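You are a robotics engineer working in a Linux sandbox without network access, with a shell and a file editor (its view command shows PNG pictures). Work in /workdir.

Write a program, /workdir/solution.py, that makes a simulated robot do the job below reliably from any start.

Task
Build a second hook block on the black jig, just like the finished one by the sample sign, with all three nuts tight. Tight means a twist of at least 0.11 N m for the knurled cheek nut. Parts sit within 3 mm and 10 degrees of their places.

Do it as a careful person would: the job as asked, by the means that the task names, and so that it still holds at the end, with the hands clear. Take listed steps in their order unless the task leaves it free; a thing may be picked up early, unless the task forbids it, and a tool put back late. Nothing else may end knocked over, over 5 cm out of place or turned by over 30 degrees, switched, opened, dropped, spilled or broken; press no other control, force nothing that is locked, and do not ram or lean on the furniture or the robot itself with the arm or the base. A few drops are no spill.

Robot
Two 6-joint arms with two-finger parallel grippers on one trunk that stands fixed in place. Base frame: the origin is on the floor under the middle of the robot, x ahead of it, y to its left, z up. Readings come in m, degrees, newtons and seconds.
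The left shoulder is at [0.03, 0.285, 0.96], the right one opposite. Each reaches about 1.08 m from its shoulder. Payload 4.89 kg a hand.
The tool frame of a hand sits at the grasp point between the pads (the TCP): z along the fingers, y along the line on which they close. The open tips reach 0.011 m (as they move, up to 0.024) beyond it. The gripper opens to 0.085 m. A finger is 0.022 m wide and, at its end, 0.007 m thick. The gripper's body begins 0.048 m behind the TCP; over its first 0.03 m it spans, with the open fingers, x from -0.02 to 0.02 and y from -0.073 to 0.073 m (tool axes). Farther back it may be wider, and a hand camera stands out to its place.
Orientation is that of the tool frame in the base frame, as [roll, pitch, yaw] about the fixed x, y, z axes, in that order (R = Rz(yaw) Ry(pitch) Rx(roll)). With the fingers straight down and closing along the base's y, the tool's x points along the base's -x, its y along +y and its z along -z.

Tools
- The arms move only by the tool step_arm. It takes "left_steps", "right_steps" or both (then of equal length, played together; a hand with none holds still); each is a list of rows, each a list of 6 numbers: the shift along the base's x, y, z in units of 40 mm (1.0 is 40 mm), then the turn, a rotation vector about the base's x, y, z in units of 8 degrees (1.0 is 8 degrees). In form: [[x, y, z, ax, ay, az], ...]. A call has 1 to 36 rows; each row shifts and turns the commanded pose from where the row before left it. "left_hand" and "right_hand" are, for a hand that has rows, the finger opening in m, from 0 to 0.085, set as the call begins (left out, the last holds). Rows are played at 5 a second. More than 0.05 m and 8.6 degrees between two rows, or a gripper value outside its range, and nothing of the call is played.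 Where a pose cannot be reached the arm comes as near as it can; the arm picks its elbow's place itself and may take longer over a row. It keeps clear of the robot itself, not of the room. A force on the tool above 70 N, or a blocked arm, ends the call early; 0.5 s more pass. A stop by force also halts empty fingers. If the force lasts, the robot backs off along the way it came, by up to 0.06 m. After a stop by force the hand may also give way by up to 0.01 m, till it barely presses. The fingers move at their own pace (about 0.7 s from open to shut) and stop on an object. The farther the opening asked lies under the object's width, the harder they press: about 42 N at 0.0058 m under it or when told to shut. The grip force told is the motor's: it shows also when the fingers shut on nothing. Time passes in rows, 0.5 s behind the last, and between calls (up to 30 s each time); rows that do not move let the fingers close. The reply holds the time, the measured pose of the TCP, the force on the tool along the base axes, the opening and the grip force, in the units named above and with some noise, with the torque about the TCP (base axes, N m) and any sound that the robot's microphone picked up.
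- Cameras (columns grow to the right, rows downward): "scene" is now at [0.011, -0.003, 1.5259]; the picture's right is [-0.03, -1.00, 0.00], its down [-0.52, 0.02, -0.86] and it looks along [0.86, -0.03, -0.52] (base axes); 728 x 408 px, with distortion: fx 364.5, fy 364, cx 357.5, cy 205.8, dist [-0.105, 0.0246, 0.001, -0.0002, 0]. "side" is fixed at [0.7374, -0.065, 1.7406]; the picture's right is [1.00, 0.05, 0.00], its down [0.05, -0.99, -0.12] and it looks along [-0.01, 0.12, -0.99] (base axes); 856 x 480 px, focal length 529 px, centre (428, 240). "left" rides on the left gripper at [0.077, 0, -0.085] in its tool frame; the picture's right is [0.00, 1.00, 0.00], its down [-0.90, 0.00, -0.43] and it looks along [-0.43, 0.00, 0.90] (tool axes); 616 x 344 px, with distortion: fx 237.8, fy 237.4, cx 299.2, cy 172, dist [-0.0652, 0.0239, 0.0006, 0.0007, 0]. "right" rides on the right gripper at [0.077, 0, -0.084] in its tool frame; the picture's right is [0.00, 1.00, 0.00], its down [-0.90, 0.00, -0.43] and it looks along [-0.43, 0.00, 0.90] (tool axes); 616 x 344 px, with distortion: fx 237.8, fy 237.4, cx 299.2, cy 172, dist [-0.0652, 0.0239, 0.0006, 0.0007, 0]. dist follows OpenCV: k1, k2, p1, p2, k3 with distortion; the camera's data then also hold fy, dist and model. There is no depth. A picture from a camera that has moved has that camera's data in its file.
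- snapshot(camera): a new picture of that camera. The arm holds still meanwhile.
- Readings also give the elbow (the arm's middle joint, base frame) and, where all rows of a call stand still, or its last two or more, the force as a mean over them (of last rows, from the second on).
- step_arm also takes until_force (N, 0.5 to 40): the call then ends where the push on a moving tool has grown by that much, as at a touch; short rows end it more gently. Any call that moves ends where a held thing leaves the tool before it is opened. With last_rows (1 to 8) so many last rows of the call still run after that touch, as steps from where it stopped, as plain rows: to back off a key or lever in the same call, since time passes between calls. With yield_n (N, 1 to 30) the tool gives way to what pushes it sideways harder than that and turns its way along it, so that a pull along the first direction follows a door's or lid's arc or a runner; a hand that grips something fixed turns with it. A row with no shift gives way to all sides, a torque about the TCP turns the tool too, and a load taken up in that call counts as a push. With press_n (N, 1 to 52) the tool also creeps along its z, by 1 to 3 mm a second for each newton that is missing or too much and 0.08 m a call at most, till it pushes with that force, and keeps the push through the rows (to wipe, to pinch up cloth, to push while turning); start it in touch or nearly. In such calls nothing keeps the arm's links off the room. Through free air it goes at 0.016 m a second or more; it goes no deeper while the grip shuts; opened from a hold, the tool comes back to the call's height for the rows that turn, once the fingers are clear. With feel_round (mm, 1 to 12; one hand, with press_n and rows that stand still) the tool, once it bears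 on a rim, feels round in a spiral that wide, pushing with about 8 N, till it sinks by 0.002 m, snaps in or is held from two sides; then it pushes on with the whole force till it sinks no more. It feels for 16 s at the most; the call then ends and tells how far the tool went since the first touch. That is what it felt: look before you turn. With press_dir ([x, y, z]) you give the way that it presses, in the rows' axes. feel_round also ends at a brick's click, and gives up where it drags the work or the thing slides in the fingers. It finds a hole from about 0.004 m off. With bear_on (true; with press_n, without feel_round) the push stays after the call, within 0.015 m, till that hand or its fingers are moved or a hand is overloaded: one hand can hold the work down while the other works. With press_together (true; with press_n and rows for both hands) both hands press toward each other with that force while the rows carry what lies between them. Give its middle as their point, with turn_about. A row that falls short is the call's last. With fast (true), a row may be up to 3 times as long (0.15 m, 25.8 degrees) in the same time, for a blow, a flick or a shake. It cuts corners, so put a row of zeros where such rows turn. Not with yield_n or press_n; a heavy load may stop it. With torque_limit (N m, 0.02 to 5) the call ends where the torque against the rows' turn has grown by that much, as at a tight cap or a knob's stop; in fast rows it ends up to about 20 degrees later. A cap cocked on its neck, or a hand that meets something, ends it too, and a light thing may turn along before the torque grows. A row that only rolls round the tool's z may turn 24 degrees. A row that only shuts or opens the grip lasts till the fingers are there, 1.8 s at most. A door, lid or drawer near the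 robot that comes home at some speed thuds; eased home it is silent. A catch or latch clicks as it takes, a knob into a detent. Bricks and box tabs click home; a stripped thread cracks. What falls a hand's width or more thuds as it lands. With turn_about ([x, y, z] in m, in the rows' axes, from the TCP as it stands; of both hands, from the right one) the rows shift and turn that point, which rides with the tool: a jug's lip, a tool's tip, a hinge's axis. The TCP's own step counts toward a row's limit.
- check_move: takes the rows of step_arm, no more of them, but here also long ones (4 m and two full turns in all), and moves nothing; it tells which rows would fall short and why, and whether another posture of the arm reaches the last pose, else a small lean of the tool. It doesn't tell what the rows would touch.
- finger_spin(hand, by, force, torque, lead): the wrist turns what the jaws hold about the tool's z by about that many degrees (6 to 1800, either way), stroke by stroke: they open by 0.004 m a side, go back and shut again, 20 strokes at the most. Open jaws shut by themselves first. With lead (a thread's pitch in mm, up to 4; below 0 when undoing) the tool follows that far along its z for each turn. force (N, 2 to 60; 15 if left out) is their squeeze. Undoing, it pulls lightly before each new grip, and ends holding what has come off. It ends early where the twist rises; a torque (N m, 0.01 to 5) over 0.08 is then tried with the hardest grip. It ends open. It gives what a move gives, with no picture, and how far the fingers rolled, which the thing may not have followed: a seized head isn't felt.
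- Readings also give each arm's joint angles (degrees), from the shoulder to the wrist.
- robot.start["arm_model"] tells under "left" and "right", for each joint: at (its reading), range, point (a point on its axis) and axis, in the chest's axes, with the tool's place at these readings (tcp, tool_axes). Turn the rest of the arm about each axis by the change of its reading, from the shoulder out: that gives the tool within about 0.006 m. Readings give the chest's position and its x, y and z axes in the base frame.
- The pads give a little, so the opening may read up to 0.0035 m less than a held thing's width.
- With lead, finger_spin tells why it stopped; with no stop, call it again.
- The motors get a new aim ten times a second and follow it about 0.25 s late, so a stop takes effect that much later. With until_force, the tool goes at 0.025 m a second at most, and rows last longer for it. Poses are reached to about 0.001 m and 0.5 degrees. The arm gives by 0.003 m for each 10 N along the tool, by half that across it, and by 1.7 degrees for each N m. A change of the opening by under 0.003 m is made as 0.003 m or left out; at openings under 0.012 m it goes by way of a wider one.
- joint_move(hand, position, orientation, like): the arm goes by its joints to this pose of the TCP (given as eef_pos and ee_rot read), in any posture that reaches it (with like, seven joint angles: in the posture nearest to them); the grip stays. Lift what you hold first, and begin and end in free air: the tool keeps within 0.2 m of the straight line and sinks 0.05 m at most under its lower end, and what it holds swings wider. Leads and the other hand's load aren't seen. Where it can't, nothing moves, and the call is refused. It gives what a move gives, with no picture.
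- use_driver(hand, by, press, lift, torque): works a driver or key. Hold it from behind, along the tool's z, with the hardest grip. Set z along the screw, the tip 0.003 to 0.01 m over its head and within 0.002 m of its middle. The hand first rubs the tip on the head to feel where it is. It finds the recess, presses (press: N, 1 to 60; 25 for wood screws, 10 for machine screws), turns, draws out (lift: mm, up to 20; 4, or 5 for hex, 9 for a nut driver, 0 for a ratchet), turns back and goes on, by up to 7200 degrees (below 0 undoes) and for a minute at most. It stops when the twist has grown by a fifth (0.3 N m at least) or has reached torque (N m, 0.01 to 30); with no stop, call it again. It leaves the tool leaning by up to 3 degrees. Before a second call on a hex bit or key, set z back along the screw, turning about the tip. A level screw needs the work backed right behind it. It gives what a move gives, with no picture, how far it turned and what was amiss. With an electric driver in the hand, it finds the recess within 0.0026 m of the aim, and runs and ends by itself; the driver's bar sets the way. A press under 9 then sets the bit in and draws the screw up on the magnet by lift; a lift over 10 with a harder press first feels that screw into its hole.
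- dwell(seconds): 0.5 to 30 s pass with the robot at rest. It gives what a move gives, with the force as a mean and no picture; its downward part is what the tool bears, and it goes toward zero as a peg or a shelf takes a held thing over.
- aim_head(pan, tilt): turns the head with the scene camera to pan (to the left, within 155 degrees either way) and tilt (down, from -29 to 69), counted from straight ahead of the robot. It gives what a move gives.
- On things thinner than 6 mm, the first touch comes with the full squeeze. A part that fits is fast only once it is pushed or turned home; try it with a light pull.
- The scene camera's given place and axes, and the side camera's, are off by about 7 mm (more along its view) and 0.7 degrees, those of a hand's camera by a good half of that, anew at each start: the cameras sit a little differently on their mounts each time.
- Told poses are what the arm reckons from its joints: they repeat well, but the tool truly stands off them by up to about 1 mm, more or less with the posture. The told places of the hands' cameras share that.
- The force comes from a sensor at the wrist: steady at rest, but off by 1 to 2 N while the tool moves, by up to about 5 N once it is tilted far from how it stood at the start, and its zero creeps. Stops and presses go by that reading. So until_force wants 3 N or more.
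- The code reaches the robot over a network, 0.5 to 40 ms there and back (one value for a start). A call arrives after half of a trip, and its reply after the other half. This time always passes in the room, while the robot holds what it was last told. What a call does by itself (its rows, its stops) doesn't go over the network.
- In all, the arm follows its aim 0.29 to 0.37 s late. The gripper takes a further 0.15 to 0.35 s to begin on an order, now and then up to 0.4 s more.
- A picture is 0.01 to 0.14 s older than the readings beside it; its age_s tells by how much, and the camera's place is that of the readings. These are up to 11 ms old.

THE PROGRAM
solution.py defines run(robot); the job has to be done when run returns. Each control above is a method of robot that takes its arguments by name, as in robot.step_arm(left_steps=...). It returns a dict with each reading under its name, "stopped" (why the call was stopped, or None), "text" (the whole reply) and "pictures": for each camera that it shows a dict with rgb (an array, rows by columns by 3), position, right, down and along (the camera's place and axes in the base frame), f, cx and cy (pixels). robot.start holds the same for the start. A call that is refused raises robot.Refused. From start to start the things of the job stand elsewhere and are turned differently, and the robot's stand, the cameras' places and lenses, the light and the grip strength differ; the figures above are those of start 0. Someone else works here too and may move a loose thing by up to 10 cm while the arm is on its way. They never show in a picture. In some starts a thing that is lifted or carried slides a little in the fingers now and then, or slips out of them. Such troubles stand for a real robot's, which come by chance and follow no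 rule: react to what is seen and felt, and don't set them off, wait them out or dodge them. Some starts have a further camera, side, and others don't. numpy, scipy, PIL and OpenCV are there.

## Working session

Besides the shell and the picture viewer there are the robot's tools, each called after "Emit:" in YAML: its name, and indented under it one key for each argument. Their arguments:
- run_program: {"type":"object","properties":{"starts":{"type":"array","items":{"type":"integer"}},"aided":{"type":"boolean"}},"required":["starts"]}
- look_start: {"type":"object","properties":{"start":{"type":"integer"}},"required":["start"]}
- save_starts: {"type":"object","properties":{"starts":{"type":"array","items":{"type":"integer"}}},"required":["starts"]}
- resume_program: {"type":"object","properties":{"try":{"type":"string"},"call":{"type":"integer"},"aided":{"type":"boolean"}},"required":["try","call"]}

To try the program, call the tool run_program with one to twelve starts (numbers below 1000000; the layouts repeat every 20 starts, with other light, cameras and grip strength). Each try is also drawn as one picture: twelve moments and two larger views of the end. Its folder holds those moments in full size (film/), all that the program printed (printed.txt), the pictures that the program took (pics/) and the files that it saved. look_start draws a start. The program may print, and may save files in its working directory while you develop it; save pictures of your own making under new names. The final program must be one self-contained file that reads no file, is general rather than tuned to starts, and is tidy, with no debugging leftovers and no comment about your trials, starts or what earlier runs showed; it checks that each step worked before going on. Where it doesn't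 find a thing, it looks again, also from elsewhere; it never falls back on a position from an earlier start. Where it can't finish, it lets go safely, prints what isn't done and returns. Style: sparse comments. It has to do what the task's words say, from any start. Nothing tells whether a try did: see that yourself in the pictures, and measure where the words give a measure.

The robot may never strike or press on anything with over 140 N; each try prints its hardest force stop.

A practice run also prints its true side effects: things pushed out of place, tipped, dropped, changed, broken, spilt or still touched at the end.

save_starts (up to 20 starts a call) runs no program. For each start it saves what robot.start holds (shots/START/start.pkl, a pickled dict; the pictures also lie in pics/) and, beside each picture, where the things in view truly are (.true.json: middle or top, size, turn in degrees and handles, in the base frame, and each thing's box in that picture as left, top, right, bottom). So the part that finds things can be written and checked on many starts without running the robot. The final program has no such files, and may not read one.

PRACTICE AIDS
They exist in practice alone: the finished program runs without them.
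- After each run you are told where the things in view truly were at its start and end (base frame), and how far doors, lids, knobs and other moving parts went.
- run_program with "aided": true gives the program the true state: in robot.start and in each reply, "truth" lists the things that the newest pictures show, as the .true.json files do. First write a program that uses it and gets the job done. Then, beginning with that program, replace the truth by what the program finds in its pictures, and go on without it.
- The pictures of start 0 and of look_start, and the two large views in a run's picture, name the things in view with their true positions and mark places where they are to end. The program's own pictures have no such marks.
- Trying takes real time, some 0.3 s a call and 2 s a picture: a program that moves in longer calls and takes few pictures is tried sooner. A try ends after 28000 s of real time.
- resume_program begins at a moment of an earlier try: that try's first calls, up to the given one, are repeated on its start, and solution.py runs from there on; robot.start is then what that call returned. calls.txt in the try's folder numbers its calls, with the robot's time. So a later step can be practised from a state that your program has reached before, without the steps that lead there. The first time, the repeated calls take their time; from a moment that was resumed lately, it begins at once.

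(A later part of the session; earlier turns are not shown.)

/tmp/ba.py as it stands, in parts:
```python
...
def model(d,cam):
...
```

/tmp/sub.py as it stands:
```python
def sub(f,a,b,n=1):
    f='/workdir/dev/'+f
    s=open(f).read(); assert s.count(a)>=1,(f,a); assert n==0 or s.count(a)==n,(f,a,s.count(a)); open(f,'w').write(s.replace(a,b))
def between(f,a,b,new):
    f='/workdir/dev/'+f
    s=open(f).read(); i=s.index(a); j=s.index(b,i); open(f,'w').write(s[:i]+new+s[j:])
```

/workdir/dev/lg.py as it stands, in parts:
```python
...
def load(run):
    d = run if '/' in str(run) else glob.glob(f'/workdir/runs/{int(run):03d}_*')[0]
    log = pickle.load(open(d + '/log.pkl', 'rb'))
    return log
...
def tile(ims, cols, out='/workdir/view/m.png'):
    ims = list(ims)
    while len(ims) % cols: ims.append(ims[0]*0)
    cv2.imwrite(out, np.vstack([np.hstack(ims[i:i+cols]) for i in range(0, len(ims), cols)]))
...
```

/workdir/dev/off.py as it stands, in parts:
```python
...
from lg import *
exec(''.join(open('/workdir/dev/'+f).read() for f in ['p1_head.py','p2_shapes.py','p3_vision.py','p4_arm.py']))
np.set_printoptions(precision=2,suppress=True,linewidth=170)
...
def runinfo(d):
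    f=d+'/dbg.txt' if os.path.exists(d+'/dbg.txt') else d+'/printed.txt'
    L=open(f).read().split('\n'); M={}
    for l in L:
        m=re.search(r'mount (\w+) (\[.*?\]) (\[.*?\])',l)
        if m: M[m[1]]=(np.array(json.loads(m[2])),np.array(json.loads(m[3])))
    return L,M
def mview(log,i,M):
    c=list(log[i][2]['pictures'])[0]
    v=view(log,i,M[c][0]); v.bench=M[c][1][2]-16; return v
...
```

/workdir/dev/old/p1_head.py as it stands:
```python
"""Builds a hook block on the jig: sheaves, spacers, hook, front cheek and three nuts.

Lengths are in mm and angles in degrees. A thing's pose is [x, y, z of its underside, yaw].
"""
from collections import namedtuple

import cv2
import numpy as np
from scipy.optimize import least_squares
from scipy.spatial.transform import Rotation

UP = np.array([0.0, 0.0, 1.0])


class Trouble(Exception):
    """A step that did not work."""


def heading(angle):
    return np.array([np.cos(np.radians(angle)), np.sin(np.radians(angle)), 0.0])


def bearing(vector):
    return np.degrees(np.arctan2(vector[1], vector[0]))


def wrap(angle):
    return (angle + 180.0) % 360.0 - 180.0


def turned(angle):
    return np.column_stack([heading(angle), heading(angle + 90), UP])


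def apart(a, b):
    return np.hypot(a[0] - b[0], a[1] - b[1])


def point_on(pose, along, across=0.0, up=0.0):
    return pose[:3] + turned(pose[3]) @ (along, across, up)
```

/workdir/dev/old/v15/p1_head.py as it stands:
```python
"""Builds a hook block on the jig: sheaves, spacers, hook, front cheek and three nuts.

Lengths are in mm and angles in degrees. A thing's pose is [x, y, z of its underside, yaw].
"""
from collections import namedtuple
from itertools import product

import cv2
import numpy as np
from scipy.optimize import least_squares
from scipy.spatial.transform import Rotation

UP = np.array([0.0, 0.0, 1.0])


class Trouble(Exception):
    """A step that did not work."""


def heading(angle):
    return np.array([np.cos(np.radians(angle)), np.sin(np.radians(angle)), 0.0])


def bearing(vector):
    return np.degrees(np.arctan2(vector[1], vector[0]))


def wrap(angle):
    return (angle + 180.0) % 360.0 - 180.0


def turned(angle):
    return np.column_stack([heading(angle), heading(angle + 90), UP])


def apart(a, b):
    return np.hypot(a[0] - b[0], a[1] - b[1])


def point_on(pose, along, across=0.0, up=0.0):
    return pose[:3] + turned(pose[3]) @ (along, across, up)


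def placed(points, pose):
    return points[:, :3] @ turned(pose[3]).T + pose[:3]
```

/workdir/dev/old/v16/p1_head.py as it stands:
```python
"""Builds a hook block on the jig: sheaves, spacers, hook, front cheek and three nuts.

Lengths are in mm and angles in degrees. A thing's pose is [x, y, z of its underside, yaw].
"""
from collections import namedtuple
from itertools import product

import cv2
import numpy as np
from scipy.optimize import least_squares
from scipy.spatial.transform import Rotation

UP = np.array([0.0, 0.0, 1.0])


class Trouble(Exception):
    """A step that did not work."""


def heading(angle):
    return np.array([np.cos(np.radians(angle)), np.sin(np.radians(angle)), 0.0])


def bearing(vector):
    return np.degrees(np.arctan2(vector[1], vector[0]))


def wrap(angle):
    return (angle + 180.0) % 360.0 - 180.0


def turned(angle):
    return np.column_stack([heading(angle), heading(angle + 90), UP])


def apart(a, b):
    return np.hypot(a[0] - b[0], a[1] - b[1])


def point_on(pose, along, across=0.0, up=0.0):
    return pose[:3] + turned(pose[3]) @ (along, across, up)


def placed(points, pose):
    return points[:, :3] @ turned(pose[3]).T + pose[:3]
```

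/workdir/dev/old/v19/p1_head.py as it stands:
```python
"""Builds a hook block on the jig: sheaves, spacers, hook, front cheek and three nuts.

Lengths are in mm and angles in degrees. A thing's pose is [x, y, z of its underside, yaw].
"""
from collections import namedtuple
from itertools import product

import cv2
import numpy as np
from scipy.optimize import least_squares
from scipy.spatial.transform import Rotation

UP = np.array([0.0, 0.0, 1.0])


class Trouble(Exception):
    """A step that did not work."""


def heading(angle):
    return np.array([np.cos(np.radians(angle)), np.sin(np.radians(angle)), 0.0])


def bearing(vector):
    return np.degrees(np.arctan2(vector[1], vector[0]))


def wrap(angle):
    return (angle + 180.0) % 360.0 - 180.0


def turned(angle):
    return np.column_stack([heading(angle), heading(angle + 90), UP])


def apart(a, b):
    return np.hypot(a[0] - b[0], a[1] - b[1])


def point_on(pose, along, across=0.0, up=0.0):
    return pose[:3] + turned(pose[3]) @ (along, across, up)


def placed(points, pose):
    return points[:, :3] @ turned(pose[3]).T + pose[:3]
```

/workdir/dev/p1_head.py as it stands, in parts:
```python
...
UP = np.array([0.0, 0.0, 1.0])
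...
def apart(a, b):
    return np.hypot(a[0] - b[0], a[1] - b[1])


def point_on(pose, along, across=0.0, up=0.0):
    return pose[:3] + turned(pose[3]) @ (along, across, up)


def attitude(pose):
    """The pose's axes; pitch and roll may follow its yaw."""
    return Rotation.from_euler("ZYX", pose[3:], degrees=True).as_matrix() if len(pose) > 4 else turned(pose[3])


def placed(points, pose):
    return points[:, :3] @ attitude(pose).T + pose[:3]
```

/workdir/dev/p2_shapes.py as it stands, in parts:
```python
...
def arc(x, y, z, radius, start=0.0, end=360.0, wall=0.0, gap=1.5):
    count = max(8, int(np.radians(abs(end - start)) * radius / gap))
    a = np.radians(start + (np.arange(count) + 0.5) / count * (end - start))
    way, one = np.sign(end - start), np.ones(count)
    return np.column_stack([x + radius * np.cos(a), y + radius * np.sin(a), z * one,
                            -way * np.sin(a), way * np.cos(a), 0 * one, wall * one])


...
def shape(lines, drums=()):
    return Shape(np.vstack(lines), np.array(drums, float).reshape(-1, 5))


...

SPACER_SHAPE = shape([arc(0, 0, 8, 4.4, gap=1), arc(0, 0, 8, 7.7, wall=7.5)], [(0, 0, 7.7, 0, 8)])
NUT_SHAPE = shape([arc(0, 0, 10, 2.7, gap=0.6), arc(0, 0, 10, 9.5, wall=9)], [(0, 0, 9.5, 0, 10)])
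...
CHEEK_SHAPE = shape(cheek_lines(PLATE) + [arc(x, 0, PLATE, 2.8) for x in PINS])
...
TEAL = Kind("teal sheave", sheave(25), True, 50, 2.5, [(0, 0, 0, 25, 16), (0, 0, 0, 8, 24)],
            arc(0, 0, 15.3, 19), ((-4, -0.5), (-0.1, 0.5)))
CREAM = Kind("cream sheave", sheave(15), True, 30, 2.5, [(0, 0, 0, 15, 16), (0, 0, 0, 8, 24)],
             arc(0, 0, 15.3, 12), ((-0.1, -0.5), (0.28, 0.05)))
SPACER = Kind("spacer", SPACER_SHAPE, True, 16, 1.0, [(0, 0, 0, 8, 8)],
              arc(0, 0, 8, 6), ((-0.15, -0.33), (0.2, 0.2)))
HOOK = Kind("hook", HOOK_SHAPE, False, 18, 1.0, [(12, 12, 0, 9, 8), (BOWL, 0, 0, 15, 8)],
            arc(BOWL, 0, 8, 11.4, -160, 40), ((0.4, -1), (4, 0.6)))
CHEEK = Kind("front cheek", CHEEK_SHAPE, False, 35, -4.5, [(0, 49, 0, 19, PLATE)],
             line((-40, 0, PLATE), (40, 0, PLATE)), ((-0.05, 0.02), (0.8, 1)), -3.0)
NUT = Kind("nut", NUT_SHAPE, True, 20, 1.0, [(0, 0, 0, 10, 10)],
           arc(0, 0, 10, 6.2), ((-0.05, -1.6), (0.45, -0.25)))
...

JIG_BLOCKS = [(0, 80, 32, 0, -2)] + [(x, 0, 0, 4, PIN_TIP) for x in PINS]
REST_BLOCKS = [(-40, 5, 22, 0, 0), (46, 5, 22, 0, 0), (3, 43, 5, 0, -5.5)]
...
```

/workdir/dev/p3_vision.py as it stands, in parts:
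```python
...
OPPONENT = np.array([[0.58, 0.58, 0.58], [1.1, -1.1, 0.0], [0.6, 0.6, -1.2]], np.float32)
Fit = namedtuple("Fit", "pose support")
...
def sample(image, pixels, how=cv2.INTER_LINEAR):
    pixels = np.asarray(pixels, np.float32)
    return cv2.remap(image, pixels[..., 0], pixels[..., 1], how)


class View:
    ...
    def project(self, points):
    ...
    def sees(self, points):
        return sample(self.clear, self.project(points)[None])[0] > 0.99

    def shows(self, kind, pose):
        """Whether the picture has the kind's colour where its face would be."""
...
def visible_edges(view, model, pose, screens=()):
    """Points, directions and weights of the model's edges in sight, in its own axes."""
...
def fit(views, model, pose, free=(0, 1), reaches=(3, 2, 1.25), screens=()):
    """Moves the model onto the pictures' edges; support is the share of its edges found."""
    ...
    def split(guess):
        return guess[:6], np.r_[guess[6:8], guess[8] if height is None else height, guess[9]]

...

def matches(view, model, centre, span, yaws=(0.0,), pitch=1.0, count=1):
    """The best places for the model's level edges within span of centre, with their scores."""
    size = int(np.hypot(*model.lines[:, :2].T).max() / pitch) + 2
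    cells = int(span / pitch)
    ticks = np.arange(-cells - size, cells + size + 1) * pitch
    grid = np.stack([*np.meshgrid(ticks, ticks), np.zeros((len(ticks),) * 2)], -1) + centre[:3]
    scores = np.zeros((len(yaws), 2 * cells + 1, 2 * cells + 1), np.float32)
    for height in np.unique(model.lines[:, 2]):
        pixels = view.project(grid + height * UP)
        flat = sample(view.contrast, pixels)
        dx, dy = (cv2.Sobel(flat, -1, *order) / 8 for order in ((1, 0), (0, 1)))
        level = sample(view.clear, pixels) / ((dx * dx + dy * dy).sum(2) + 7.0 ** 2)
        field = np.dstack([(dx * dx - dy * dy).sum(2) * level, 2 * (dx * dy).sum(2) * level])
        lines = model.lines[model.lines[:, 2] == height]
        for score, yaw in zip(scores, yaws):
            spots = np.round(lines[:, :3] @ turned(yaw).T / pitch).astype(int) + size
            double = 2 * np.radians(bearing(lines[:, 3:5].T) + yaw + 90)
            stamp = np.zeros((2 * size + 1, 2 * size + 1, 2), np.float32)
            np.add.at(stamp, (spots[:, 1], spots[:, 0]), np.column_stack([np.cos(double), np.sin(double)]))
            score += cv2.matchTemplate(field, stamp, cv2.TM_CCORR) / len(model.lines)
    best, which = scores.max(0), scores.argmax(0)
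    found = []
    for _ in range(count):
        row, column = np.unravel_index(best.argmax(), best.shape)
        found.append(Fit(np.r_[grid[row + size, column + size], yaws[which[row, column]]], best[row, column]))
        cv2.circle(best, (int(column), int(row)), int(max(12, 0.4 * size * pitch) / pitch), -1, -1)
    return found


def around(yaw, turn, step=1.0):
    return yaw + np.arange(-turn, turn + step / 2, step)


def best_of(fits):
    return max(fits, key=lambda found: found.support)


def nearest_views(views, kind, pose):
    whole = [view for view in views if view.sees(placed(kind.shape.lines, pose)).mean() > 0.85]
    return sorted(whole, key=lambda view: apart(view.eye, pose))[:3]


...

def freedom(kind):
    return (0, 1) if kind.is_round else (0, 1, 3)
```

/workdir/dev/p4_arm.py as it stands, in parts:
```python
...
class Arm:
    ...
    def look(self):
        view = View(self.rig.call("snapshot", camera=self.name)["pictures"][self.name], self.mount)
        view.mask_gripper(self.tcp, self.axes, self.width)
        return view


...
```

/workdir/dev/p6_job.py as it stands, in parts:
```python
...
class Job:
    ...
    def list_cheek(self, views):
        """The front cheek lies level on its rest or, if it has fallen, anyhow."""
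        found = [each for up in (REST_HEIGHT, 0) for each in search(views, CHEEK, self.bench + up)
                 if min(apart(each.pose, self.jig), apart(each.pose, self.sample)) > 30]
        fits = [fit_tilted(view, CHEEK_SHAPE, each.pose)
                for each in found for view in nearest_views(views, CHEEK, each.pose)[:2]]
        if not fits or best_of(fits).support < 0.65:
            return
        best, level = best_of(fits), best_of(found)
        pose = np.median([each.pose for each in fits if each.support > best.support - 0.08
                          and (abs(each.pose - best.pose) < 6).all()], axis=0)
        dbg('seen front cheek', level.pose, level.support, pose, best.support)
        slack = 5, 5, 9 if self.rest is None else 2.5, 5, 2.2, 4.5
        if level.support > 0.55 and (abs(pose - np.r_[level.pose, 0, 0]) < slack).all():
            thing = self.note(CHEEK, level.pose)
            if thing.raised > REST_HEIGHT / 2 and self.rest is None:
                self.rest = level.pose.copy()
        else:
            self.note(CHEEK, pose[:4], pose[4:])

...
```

```bash
cd /workdir; cat > /tmp/tints.py <<'E'
import sys; sys.path.insert(0,'/workdir/dev')
from off import *
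K={k.name:k for k in (TEAL,CREAM,SPACER,HOOK,CHEEK,NUT)}
R={}
for d in sorted(glob.glob('runs/025_*')+glob.glob('runs/019_*')+glob.glob('runs/016_*')):
    log=load(d); L,M=runinfo(d)
    for l in L:
        m=re.match(r'\[(\d+)\] found ([a-z ]+) (\S+) (\[.*?\]) (\S+)',l)
        if not m: continue
        i=int(m[1]); k=K[m[2]]; pose=np.array(json.loads(m[4])); v=mview(log,i,M)
        p=placed(k.face,pose); p=p[v.sees(p)]
        if not len(p): continue
        rgb=np.median(sample(v.rgb,v.project(p)[None])[0],0); r,g,b=np.log(rgb+8)
        R.setdefault(k.name,[]).append((float(m[3]),float(m[5]),r-g,b-g,v.shows(k,pose)))
        if (float(m[5])<0.55 or not v.shows(k,pose)) : print(d[-8:],i,k.name,m[3],m[5],rgb,np.round([r-g,b-g],2),v.shows(k,pose))
for k,a in R.items():
    a=np.array(a); a=a[a[:,1]>0.55]; print(k,len(a),K[k].tint,'rough',a[:,0].min(),'r',a[:,2].min().round(2),a[:,2].max().round(2),'b',a[:,3].min().round(2),a[:,3].max().round(2))
E
python3 /tmp/tints.py; grep -h "seated?" runs/025_*/dbg.txt runs/019_*/dbg.txt | awk '{k=$3; if($(NF)=="True") print k, $(NF-1)}' | sort | awk '{a[$1]=a[$1]" "$2} END{for(k in a) print k, a[k]}' | cut -c1-130
```

```text
_start41 74 teal sheave 0.15 0.18 [124.    91.68  53.53] [ 0.28 -0.48] False
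_start61 247 nut 0.62 0.51 [162.84 125.17  54.59] [ 0.25 -0.76] True
_start76 260 front cheek 0.5 0.43 [51.94 36.22 58.03] [0.3 0.4] True
_start81 78 cream sheave 0.14 0.18 [132.73  93.71  47.66] [ 0.32 -0.6 ] False
start100 357 nut 0.55 0.54 [94.4  74.15 30.24] [ 0.22 -0.76] True
start101 153 spacer 0.55 0.43 [100.86 108.33 102.17] [-0.07 -0.05] True
start101 241 spacer 0.53 0.36 [76.47 80.28 73.38] [-0.04 -0.08] True
start101 318 spacer 0.51 0.4 [78.09 83.16 75.09] [-0.06 -0.09] True
start101 623 nut 0.96 0.92 [254.76 254.95 213.98] [-0.   -0.17] False
start101 646 nut 0.96 0.9 [254.82 254.82 217.46] [ 0.   -0.15] False
start101 669 nut 0.96 0.94 [254.99 255.   218.31] [-0.   -0.15] False
start101 692 nut 0.96 0.94 [255.   255.   202.63] [ 0.   -0.22] False
start101 715 nut 0.96 0.92 [243.25 245.09 192.5 ] [-0.01 -0.23] False
start101 738 nut 0.96 0.92 [254.86 254.87 227.5 ] [-0.   -0.11] False
start101 761 nut 0.97 0.94 [254.9  254.9  209.06] [ 0.   -0.19] False
start101 784 nut 0.95 0.93 [255.   254.64 205.8 ] [ 0.   -0.21] False
start101 807 nut 0.95 0.8 [254.81 254.81 240.43] [ 0.   -0.06] False
start101 830 nut 0.96 0.93 [255.   255.   223.02] [ 0.   -0.13] False
start102 372 nut 0.62 0.48 [73.19 57.   21.53] [ 0.22 -0.79] True
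start110 183 nut 0.69 0.54 [105.22  79.95  32.96] [ 0.25 -0.76] True
start110 332 nut 0.19 0.15 [162.18 115.23  66.1 ] [ 0.32 -0.51] True
start121 53 cream sheave 0.13 0.12 [148.9   95.76  45.69] [ 0.41 -0.66] False
cream sheave 34 ((-0.1, -0.5), (0.28, 0.05)) rough 0.59 r 0.01 0.23 b -0.32 -0.1
teal sheave 34 ((-4, -0.5), (-0.1, 0.5)) rough 0.84 r -0.92 -0.27 b -0.1 0.04
spacer 70 ((-0.15, -0.33), (0.2, 0.2)) rough 0.81 r -0.05 0.1 b -0.14 0.06
hook 34 ((0.4, -1), (4, 0.6)) rough 0.69 r 0.82 1.41 b -0.28 -0.04
front cheek 31 ((-0.05, 0.02), (0.8, 1)) rough 0.64 r 0.15 0.38 b 0.17 0.42
nut 88 ((-0.05, -1.6), (0.45, -0.25)) rough 0.59 r -0.01 0.34 b -0.85 -0.06
front  0.56 0.59 0.59 0.66 0.67 0.74 0.74 0.75 0.76 0.77 0.77 0.78 0.78 0.79 0.79 0.8 0.8 0.8 0.81 0.82 0.86 0.88
lower  0.37 0.37 0.42 0.42 0.42 0.44 0.47 0.48 0.51 0.52 0.52 0.52 0.53 0.6 0.62 0.64 0.65 0.7 0.7 0.75 0.77 0.77 0.77 0.78 0.86
hook  0.43 0.45 0.46 0.47 0.48 0.49 0.52 0.6 0.6 0.61 0.62 0.63 0.63 0.64 0.64 0.65 0.66 0.66 0.68 0.68 0.68 0.68 0.69 0.69 0.7 0.
cream  0.5 0.52 0.54 0.58 0.6 0.6 0.63 0.66 0.67 0.7 0.73 0.73 0.75 0.82 0.83 0.83 0.83 0.84 0.86 0.87 0.87 0.9 0.91
upper  0.4 0.41 0.42 0.42 0.42 0.46 0.49 0.51 0.52 0.52 0.52 0.53 0.53 0.56 0.56 0.57 0.57 0.59 0.62 0.64 0.68 0.74 0.81 0.84
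middle  0.56 0.57 0.64 0.65 0.67 0.67 0.7 0.7 0.73 0.73 0.74 0.77 0.78 0.78 0.79 0.79 0.82 0.82 0.85 0.85 0.85 0.86
wide  0.55 0.59 0.6 0.6 0.61 0.62 0.65 0.66 0.66 0.68 0.69 0.69 0.7 0.73 0.74 0.82 0.83 0.83 0.91
teal  0.59 0.61 0.62 0.67 0.68 0.69 0.71 0.73 0.73 0.73 0.73 0.75 0.78 0.78 0.8 0.83 0.84 0.84 0.85 0.85 0.86 0.88 0.91
```

```bash
cd /workdir; mkdir -p dev/old/v25 && cp dev/p*.py dev/old/v25/ && cat > /tmp/e1.py <<'E'
exec(open('/tmp/sub.py').read())
sub('p2_shapes.py','''JIG_BLOCKS = ''','''# How a round part may lie after a fall: its shape about its middle, its axis' tilt, its middle's height.
Lie = namedtuple("Lie", "shape tilt height")
LIES = {TEAL.name: [Lie(wheel(4.4, (8, 12), (25, 3.3)), 90, 25)],
        CREAM.name: [Lie(wheel(4.4, (8, 12), (15, 3.3)), *way) for way in ((51, 13.8), (90, 15))],
        SPACER.name: [Lie(wheel(4.4, (7.8, 4)), 90, 8)], NUT.name: [Lie(wheel(2.7, (9.6, 5)), 90, 10)]}

JIG_BLOCKS = ''')
sub('p2_shapes.py','''SPACER_SHAPE = ''','''def wheel(bore, *drums):
    """A round part about its middle, made of drums that are given by radius and half height."""
    rims = [arc(0, 0, half, radius, wall=2 * half) for radius, half in drums]
    return shape(rims + [arc(0, 0, drums[0][1], bore)], [(0, 0, radius, -half, half) for radius, half in drums])


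SPACER_SHAPE = ''')
sub('p3_vision.py','''def nearest_views(views, kind, pose):
    whole = [view for view in views if view.sees(placed(kind.shape.lines, pose)).mean() > 0.85]''','''def nearest_views(views, model, pose):
    whole = [view for view in views if view.sees(placed(model.lines, pose)).mean() > 0.85]''')
sub('p3_vision.py','nearest_views(views, kind, pose)','nearest_views(views, kind.shape, pose)')
sub('p6_job.py','nearest_views(views, CHEEK, each.pose)','nearest_views(views, CHEEK_SHAPE, each.pose)')
sub('p3_vision.py','''def freedom(kind):''','''def facing(view, pose):
    """The same pose of a wheel, with its axis toward the camera's side."""
    if (view.eye - pose[:3]) @ attitude(pose)[:, 2] > 0:
        return pose
    return np.r_[pose[:3], pose[3] + 180, 180 - pose[4], 0]


def match_tipped(view, model, pose, span):
    """The best place within span for a wheel that is tilted and turned as in pose."""
    shown = facing(view, pose)
    points, ways, _ = visible_edges(view, model, shown)
    if len(points) < 15:
        return Fit(pose, 0.0)
    sights = placed(points, shown) - view.eye, placed(points + 0.1 * ways, shown) - view.eye
    here, ahead = (sight * (pose[2] - view.eye[2]) / sight[:, 2:] + view.eye - pose[:3] for sight in sights)
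    match = matches(view, shape([np.column_stack([here * (1, 1, 0), ahead - here])]), pose, span)[0]
    return Fit(np.r_[match.pose[:3], pose[3:]], match.support)


def fit_tipped(view, model, pose):
    shown = facing(view, pose)
    found = fit([view], model, shown, (0, 1, 3))
    return Fit(pose + found.pose - shown, found.support)


def search_tipped(views, lie, spots):
    """The likeliest places near the spots on the bench where a wheel lies that way."""
    rough, found = [], []
    for spot in spots:
        middle = spot + lie.height * UP
        for view in nearest_views(views, TEAL.shape, np.r_[spot, 0])[:1]:
            rough.append(best_of(match_tipped(view, lie.shape, np.r_[middle, yaw, lie.tilt, 0], 27)
                                 for yaw in range(0, 180 if lie.tilt == 90 else 360, 15)))
    for pose, score in sorted(rough, key=lambda match: -match.support)[:25]:
        fits = [fit_tipped(view, lie.shape, pose) for view in nearest_views(views, lie.shape, pose)]
        if len(fits) > 1:
            dbg('tipped?', pose, score, [round(each.support, 2) for each in fits])
            found.append(Fit(best_of(fits).pose, np.mean([score] + [each.support for each in fits])))
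    return found


def freedom(kind):''')
E
python3 /tmp/e1.py; cat > /tmp/tip.py <<'E'
import sys,time; sys.path.insert(0,'/workdir/dev')
from off import *
def dbg(*a): D.append(a)
import off; off.dbg=dbg
def go(d,lo,hi,names,n=4,show=None):
    global D
    log=load(d); L,M=runinfo(d) if len(sys.argv)<6 else runinfo(sys.argv[5]); jig=M['left'][1]
    V=[mview(log,i,M) for i in range(lo,hi+1) if log[i][0]=='snapshot']
    spots=[point_on(jig,a,c,-16) for a in range(-425,426,50) for c in range(-225,176,50)]
    ims=[]
    for nm in names:
        for lie in LIES[[k for k in LIES if k.startswith(nm)][0]]:
            D=[]; t=time.time(); F=search_tipped(V,lie,spots)
            print(nm,lie.tilt,'time %.1f'%(time.time()-t),len(V))
            for k in sorted(range(len(F)),key=lambda k:-F[k].support)[:n]:
                print('  ',F[k].pose[:4],round(F[k].support,2),round(float(D[k][2]),2),np.array(D[k][3]))
                v=nearest_views(V,lie.shape,F[k].pose)[0]; p=facing(v,F[k].pose)
                c=np.round(v.project(p[:3])).astype(int); h=24; sc=5
                im=cv2.warpAffine(v.rgb,np.float32([[sc,0,-sc*(c[0]-h)],[0,sc,-sc*(c[1]-h)]]),(2*h*sc,2*h*sc),flags=cv2.INTER_CUBIC).clip(0,255).astype(np.uint8)[:,:,::-1].copy()
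                for q in v.project(placed(visible_edges(v,lie.shape,p)[0],p)): cv2.circle(im,tuple(map(int,((q-c+h)*sc).round())),1,(0,255,0),-1)
                cv2.putText(im,f'{nm} {lie.tilt} {F[k].support:.2f}',(4,14),0,0.5,(0,255,255),1); ims.append(im)
    tile(ims,n*(2 if len(ims)>8 else 1))
go(sys.argv[1],int(sys.argv[2]),int(sys.argv[3]),sys.argv[4].split(','))
E
python3 /tmp/tip.py runs/025_start107 65 81 cream,spacer,nut
```

```text
cream 51 time 8.9 8
   [921.37 374.03 774.63 347.08] 0.54 0.48 [0.57 0.54 0.57]
   [670.03 -78.51 774.63 117.71] 0.5 0.61 [0.72 0.29 0.37]
   [ 569.74 -267.94  774.63  225.22] 0.49 0.5 [0.42 0.55]
   [666.47 -76.38 774.63 105.81] 0.47 0.61 [0.65 0.29 0.33]
cream 90 time 4.9 8
   [671.58 -76.81 775.83 133.51] 0.45 0.49 [0.54 0.33 0.45]
   [534.31  -7.14 775.83 136.91] 0.42 0.58 [0.28 0.42]
   [672.31 -77.06 775.83 136.7 ] 0.4 0.43 [0.52 0.28 0.38]
   [451.99 -21.65 775.83 126.84] 0.4 0.44 [0.4  0.37]
spacer 90 time 3.8 8
   [1090.23  274.07  768.83  116.73] 0.59 0.65 [0.23 0.91]
   [552.93  14.16 768.83 137.56] 0.57 0.71 [0.5  0.31 0.77]
   [721.99 120.18 768.83  14.59] 0.54 0.61 [0.64 0.47 0.44]
   [ 602.33 -166.23  768.83   41.15] 0.53 0.58 [0.52 0.38 0.64]
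nut 90 time 4.0 8
   [521.16 -18.78 770.83 137.51] 0.55 0.66 [0.45 0.71 0.36]
   [1092.08  273.73  770.83  117.29] 0.54 0.57 [0.23 0.82]
   [625.14 263.27 770.83 137.52] 0.53 0.54 [0.37 0.67]
   [ 415.5  -143.53  770.83  134.83] 0.5 0.54 [0.68 0.27]
```

View /workdir/view/m.png

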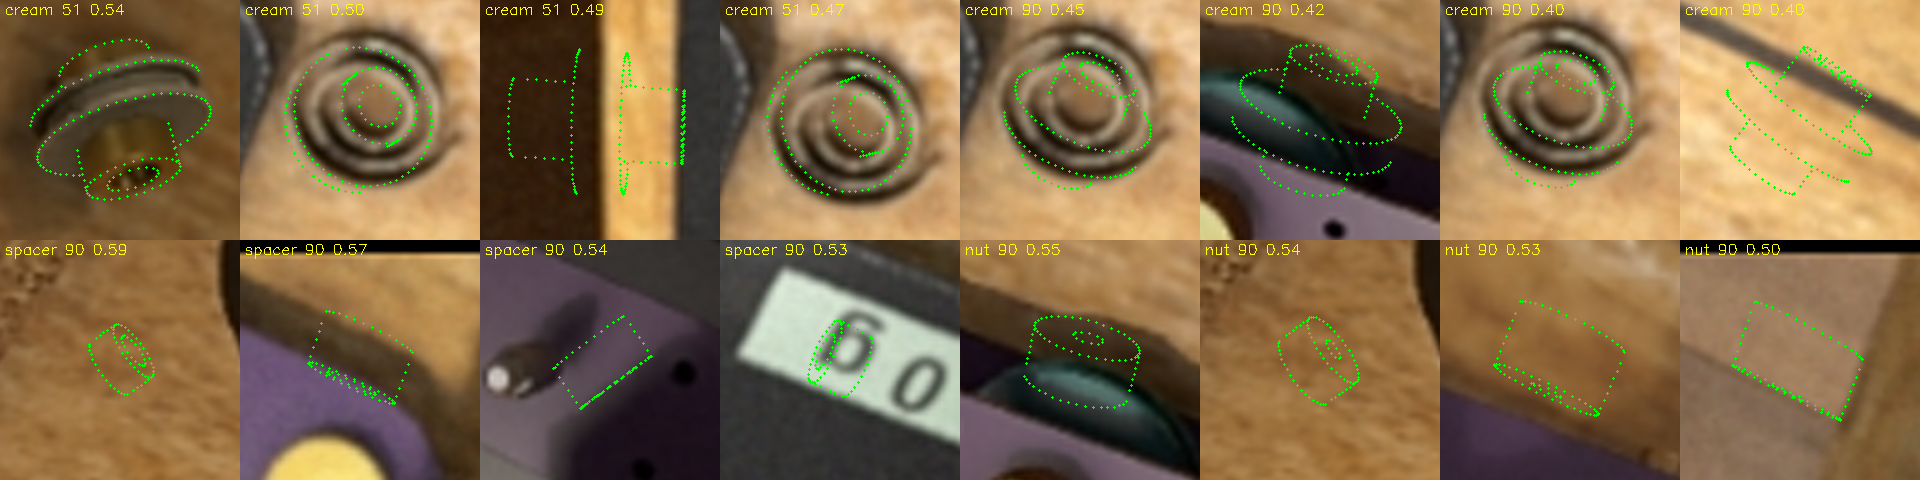

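```bash
cd /workdir; cat > /tmp/e2.py <<'E'
exec(open('/tmp/sub.py').read())
between('p3_vision.py','def matches(','    scores = np.zeros','''def level_grid(centre, cells, pitch):
    ticks = np.arange(-cells, cells + 1) * pitch
    return np.stack([*np.meshgrid(ticks, ticks), np.zeros((len(ticks),) * 2)], -1) + centre[:3]


def peaks(scores, count, radius):
    """The cells and values of the highest scores that lie more than radius apart."""
    scores, found = scores.copy(), []
    for _ in range(count):
        cell = np.unravel_index(scores.argmax(), scores.shape)
        found.append((cell, scores[cell]))
        cv2.circle(scores, (int(cell[1]), int(cell[0])), int(radius), -1, -1)
    return found


def matches(view, model, centre, span, yaws=(0.0,), pitch=1.0, count=1):
    """The best places for the model's level edges within span of centre, with their scores."""
    size = int(np.hypot(*model.lines[:, :2].T).max() / pitch) + 2
    cells = int(span / pitch)
    grid = level_grid(centre, cells + size, pitch)
''')
between('p3_vision.py','    best, which = scores.max(0)','def around(','''    return [Fit(np.r_[grid[size:, size:][cell], yaws[scores[(..., *cell)].argmax()]], score)
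            for cell, score in peaks(scores.max(0), count, max(12 / pitch, 0.4 * size))]


def changes(before, now, height):
    """The places at that height where two pictures from the same spot differ clearly."""
    grid = level_grid(now.ahead(height), 130, 1.5)
    old, new = (np.log(sample(view.rgb, view.project(grid)) + 20) for view in (before, now))
    clear = sample(before.clear, before.project(grid)) * sample(now.clear, now.project(grid)) > 0.99
    change = cv2.GaussianBlur(new - old - np.median((new - old)[clear], axis=0), (0, 0), 0.8) @ OPPONENT.T
    change = cv2.GaussianBlur(np.minimum(np.linalg.norm(change, axis=2), 0.5) * clear, (0, 0), 2.5)
    return [Fit(grid[cell], score) for cell, score in peaks(change, 12, 12) if score > 0.15]


''')
E
python3 /tmp/e2.py; cat > /tmp/chg.py <<'E'
import sys,time; sys.path.insert(0,'/workdir/dev')
from off import *
d=sys.argv[1]; log=load(d); L,M=runinfo(d)
def views(lo,hi): return [mview(log,i,M) for i in range(lo,hi+1) if log[i][0]=='snapshot']
A=views(int(sys.argv[2]),int(sys.argv[3])); B=views(int(sys.argv[4]),int(sys.argv[5])); ims=[]
for b in B:
    a=min(A,key=lambda a:np.linalg.norm(a.eye-b.eye))
    if np.linalg.norm(a.eye-b.eye)>10: continue
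    C=changes(a,b,b.bench+8); print(np.linalg.norm(a.eye-b.eye).round(1),[(*c.pose[:2].round().astype(int).tolist(),round(float(c.support),2)) for c in C])
    im=b.rgb[:,:,::-1].astype(np.uint8).copy()
    for c in C: cv2.circle(im,tuple(map(int,b.project(c.pose))),int(c.support*40),(0,255,0),1)
    ims.append(im)
tile(ims,3)
E
grep -n "seen front" runs/025_start107/dbg.txt | cut -c1-40; python3 /tmp/chg.py runs/025_start107 24 41 118 135
```

```text
14:[41] seen front cheek [637.43, 234.3,
32:[81] seen front cheek [637.05, 236.01
45:[108] seen front cheek [637.85, 234.2
58:[135] seen front cheek [637.83, 234.4
71:[162] seen front cheek [636.74, 236.1
84:[189] seen front cheek [638.02, 234.0
97:[216] seen front cheek [637.82, 234.6
110:[243] seen front cheek [637.0, 236.1
123:[270] seen front cheek [637.49, 235.
136:[297] seen front cheek [637.99, 234.
2.5 [(664, 68, 0.4), (676, 55, 0.39), (683, 83, 0.35), (638, 43, 0.33), (590, 13, 0.26), (611, 25, 0.25), (577, 68, 0.25), (634, 139, 0.25), (559, 34, 0.23), (677, 137, 0.22), (698, 124, 0.22), (691, 100, 0.21)]
2.3 [(464, 142, 0.23), (443, 121, 0.22), (573, 13, 0.18), (566, 145, 0.16)]
1.8 [(862, 380, 0.5), (883, 389, 0.49), (866, 398, 0.44), (877, 370, 0.41), (848, 392, 0.27), (896, 401, 0.26), (569, 251, 0.22), (550, 230, 0.18), (889, 164, 0.17), (881, 328, 0.16), (860, 362, 0.15)]
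3.4 [(871, 375, 0.5), (918, 365, 0.5), (903, 375, 0.41), (933, 375, 0.41), (739, 150, 0.39), (759, 152, 0.38), (805, 191, 0.32), (934, 357, 0.31), (753, 176, 0.28), (853, 374, 0.27), (766, 188, 0.26), (780, 207, 0.25)]
3.9 [(927, 370, 0.5), (882, 377, 0.49), (909, 368, 0.41), (864, 374, 0.38), (916, 385, 0.38), (880, 395, 0.26), (919, 353, 0.23), (934, 386, 0.22), (1002, 277, 0.21), (841, 218, 0.19), (940, 358, 0.17), (883, 305, 0.16)]
3.9 [(913, 383, 0.49), (932, 373, 0.48), (862, 389, 0.45), (911, 365, 0.42), (878, 382, 0.37), (671, 350, 0.33), (877, 400, 0.32), (650, 329, 0.3), (863, 371, 0.23), (929, 391, 0.21), (1013, 293, 0.19), (928, 202, 0.18)]
3.9 [(573, -169, 0.38), (586, -157, 0.35), (382, -106, 0.34), (613, -116, 0.31), (598, -143, 0.27), (397, -116, 0.26), (412, -131, 0.25), (357, -130, 0.25), (570, -149, 0.24), (538, -167, 0.21), (345, -143, 0.19), (559, -181, 0.19)]
3.9 [(518, -97, 0.37), (614, -118, 0.31), (449, -172, 0.3), (511, -80, 0.27), (506, -110, 0.26), (398, -266, 0.26), (421, -200, 0.25), (628, -106, 0.24), (566, -31, 0.23), (445, -134, 0.23), (470, -115, 0.23), (554, -47, 0.22)]
```

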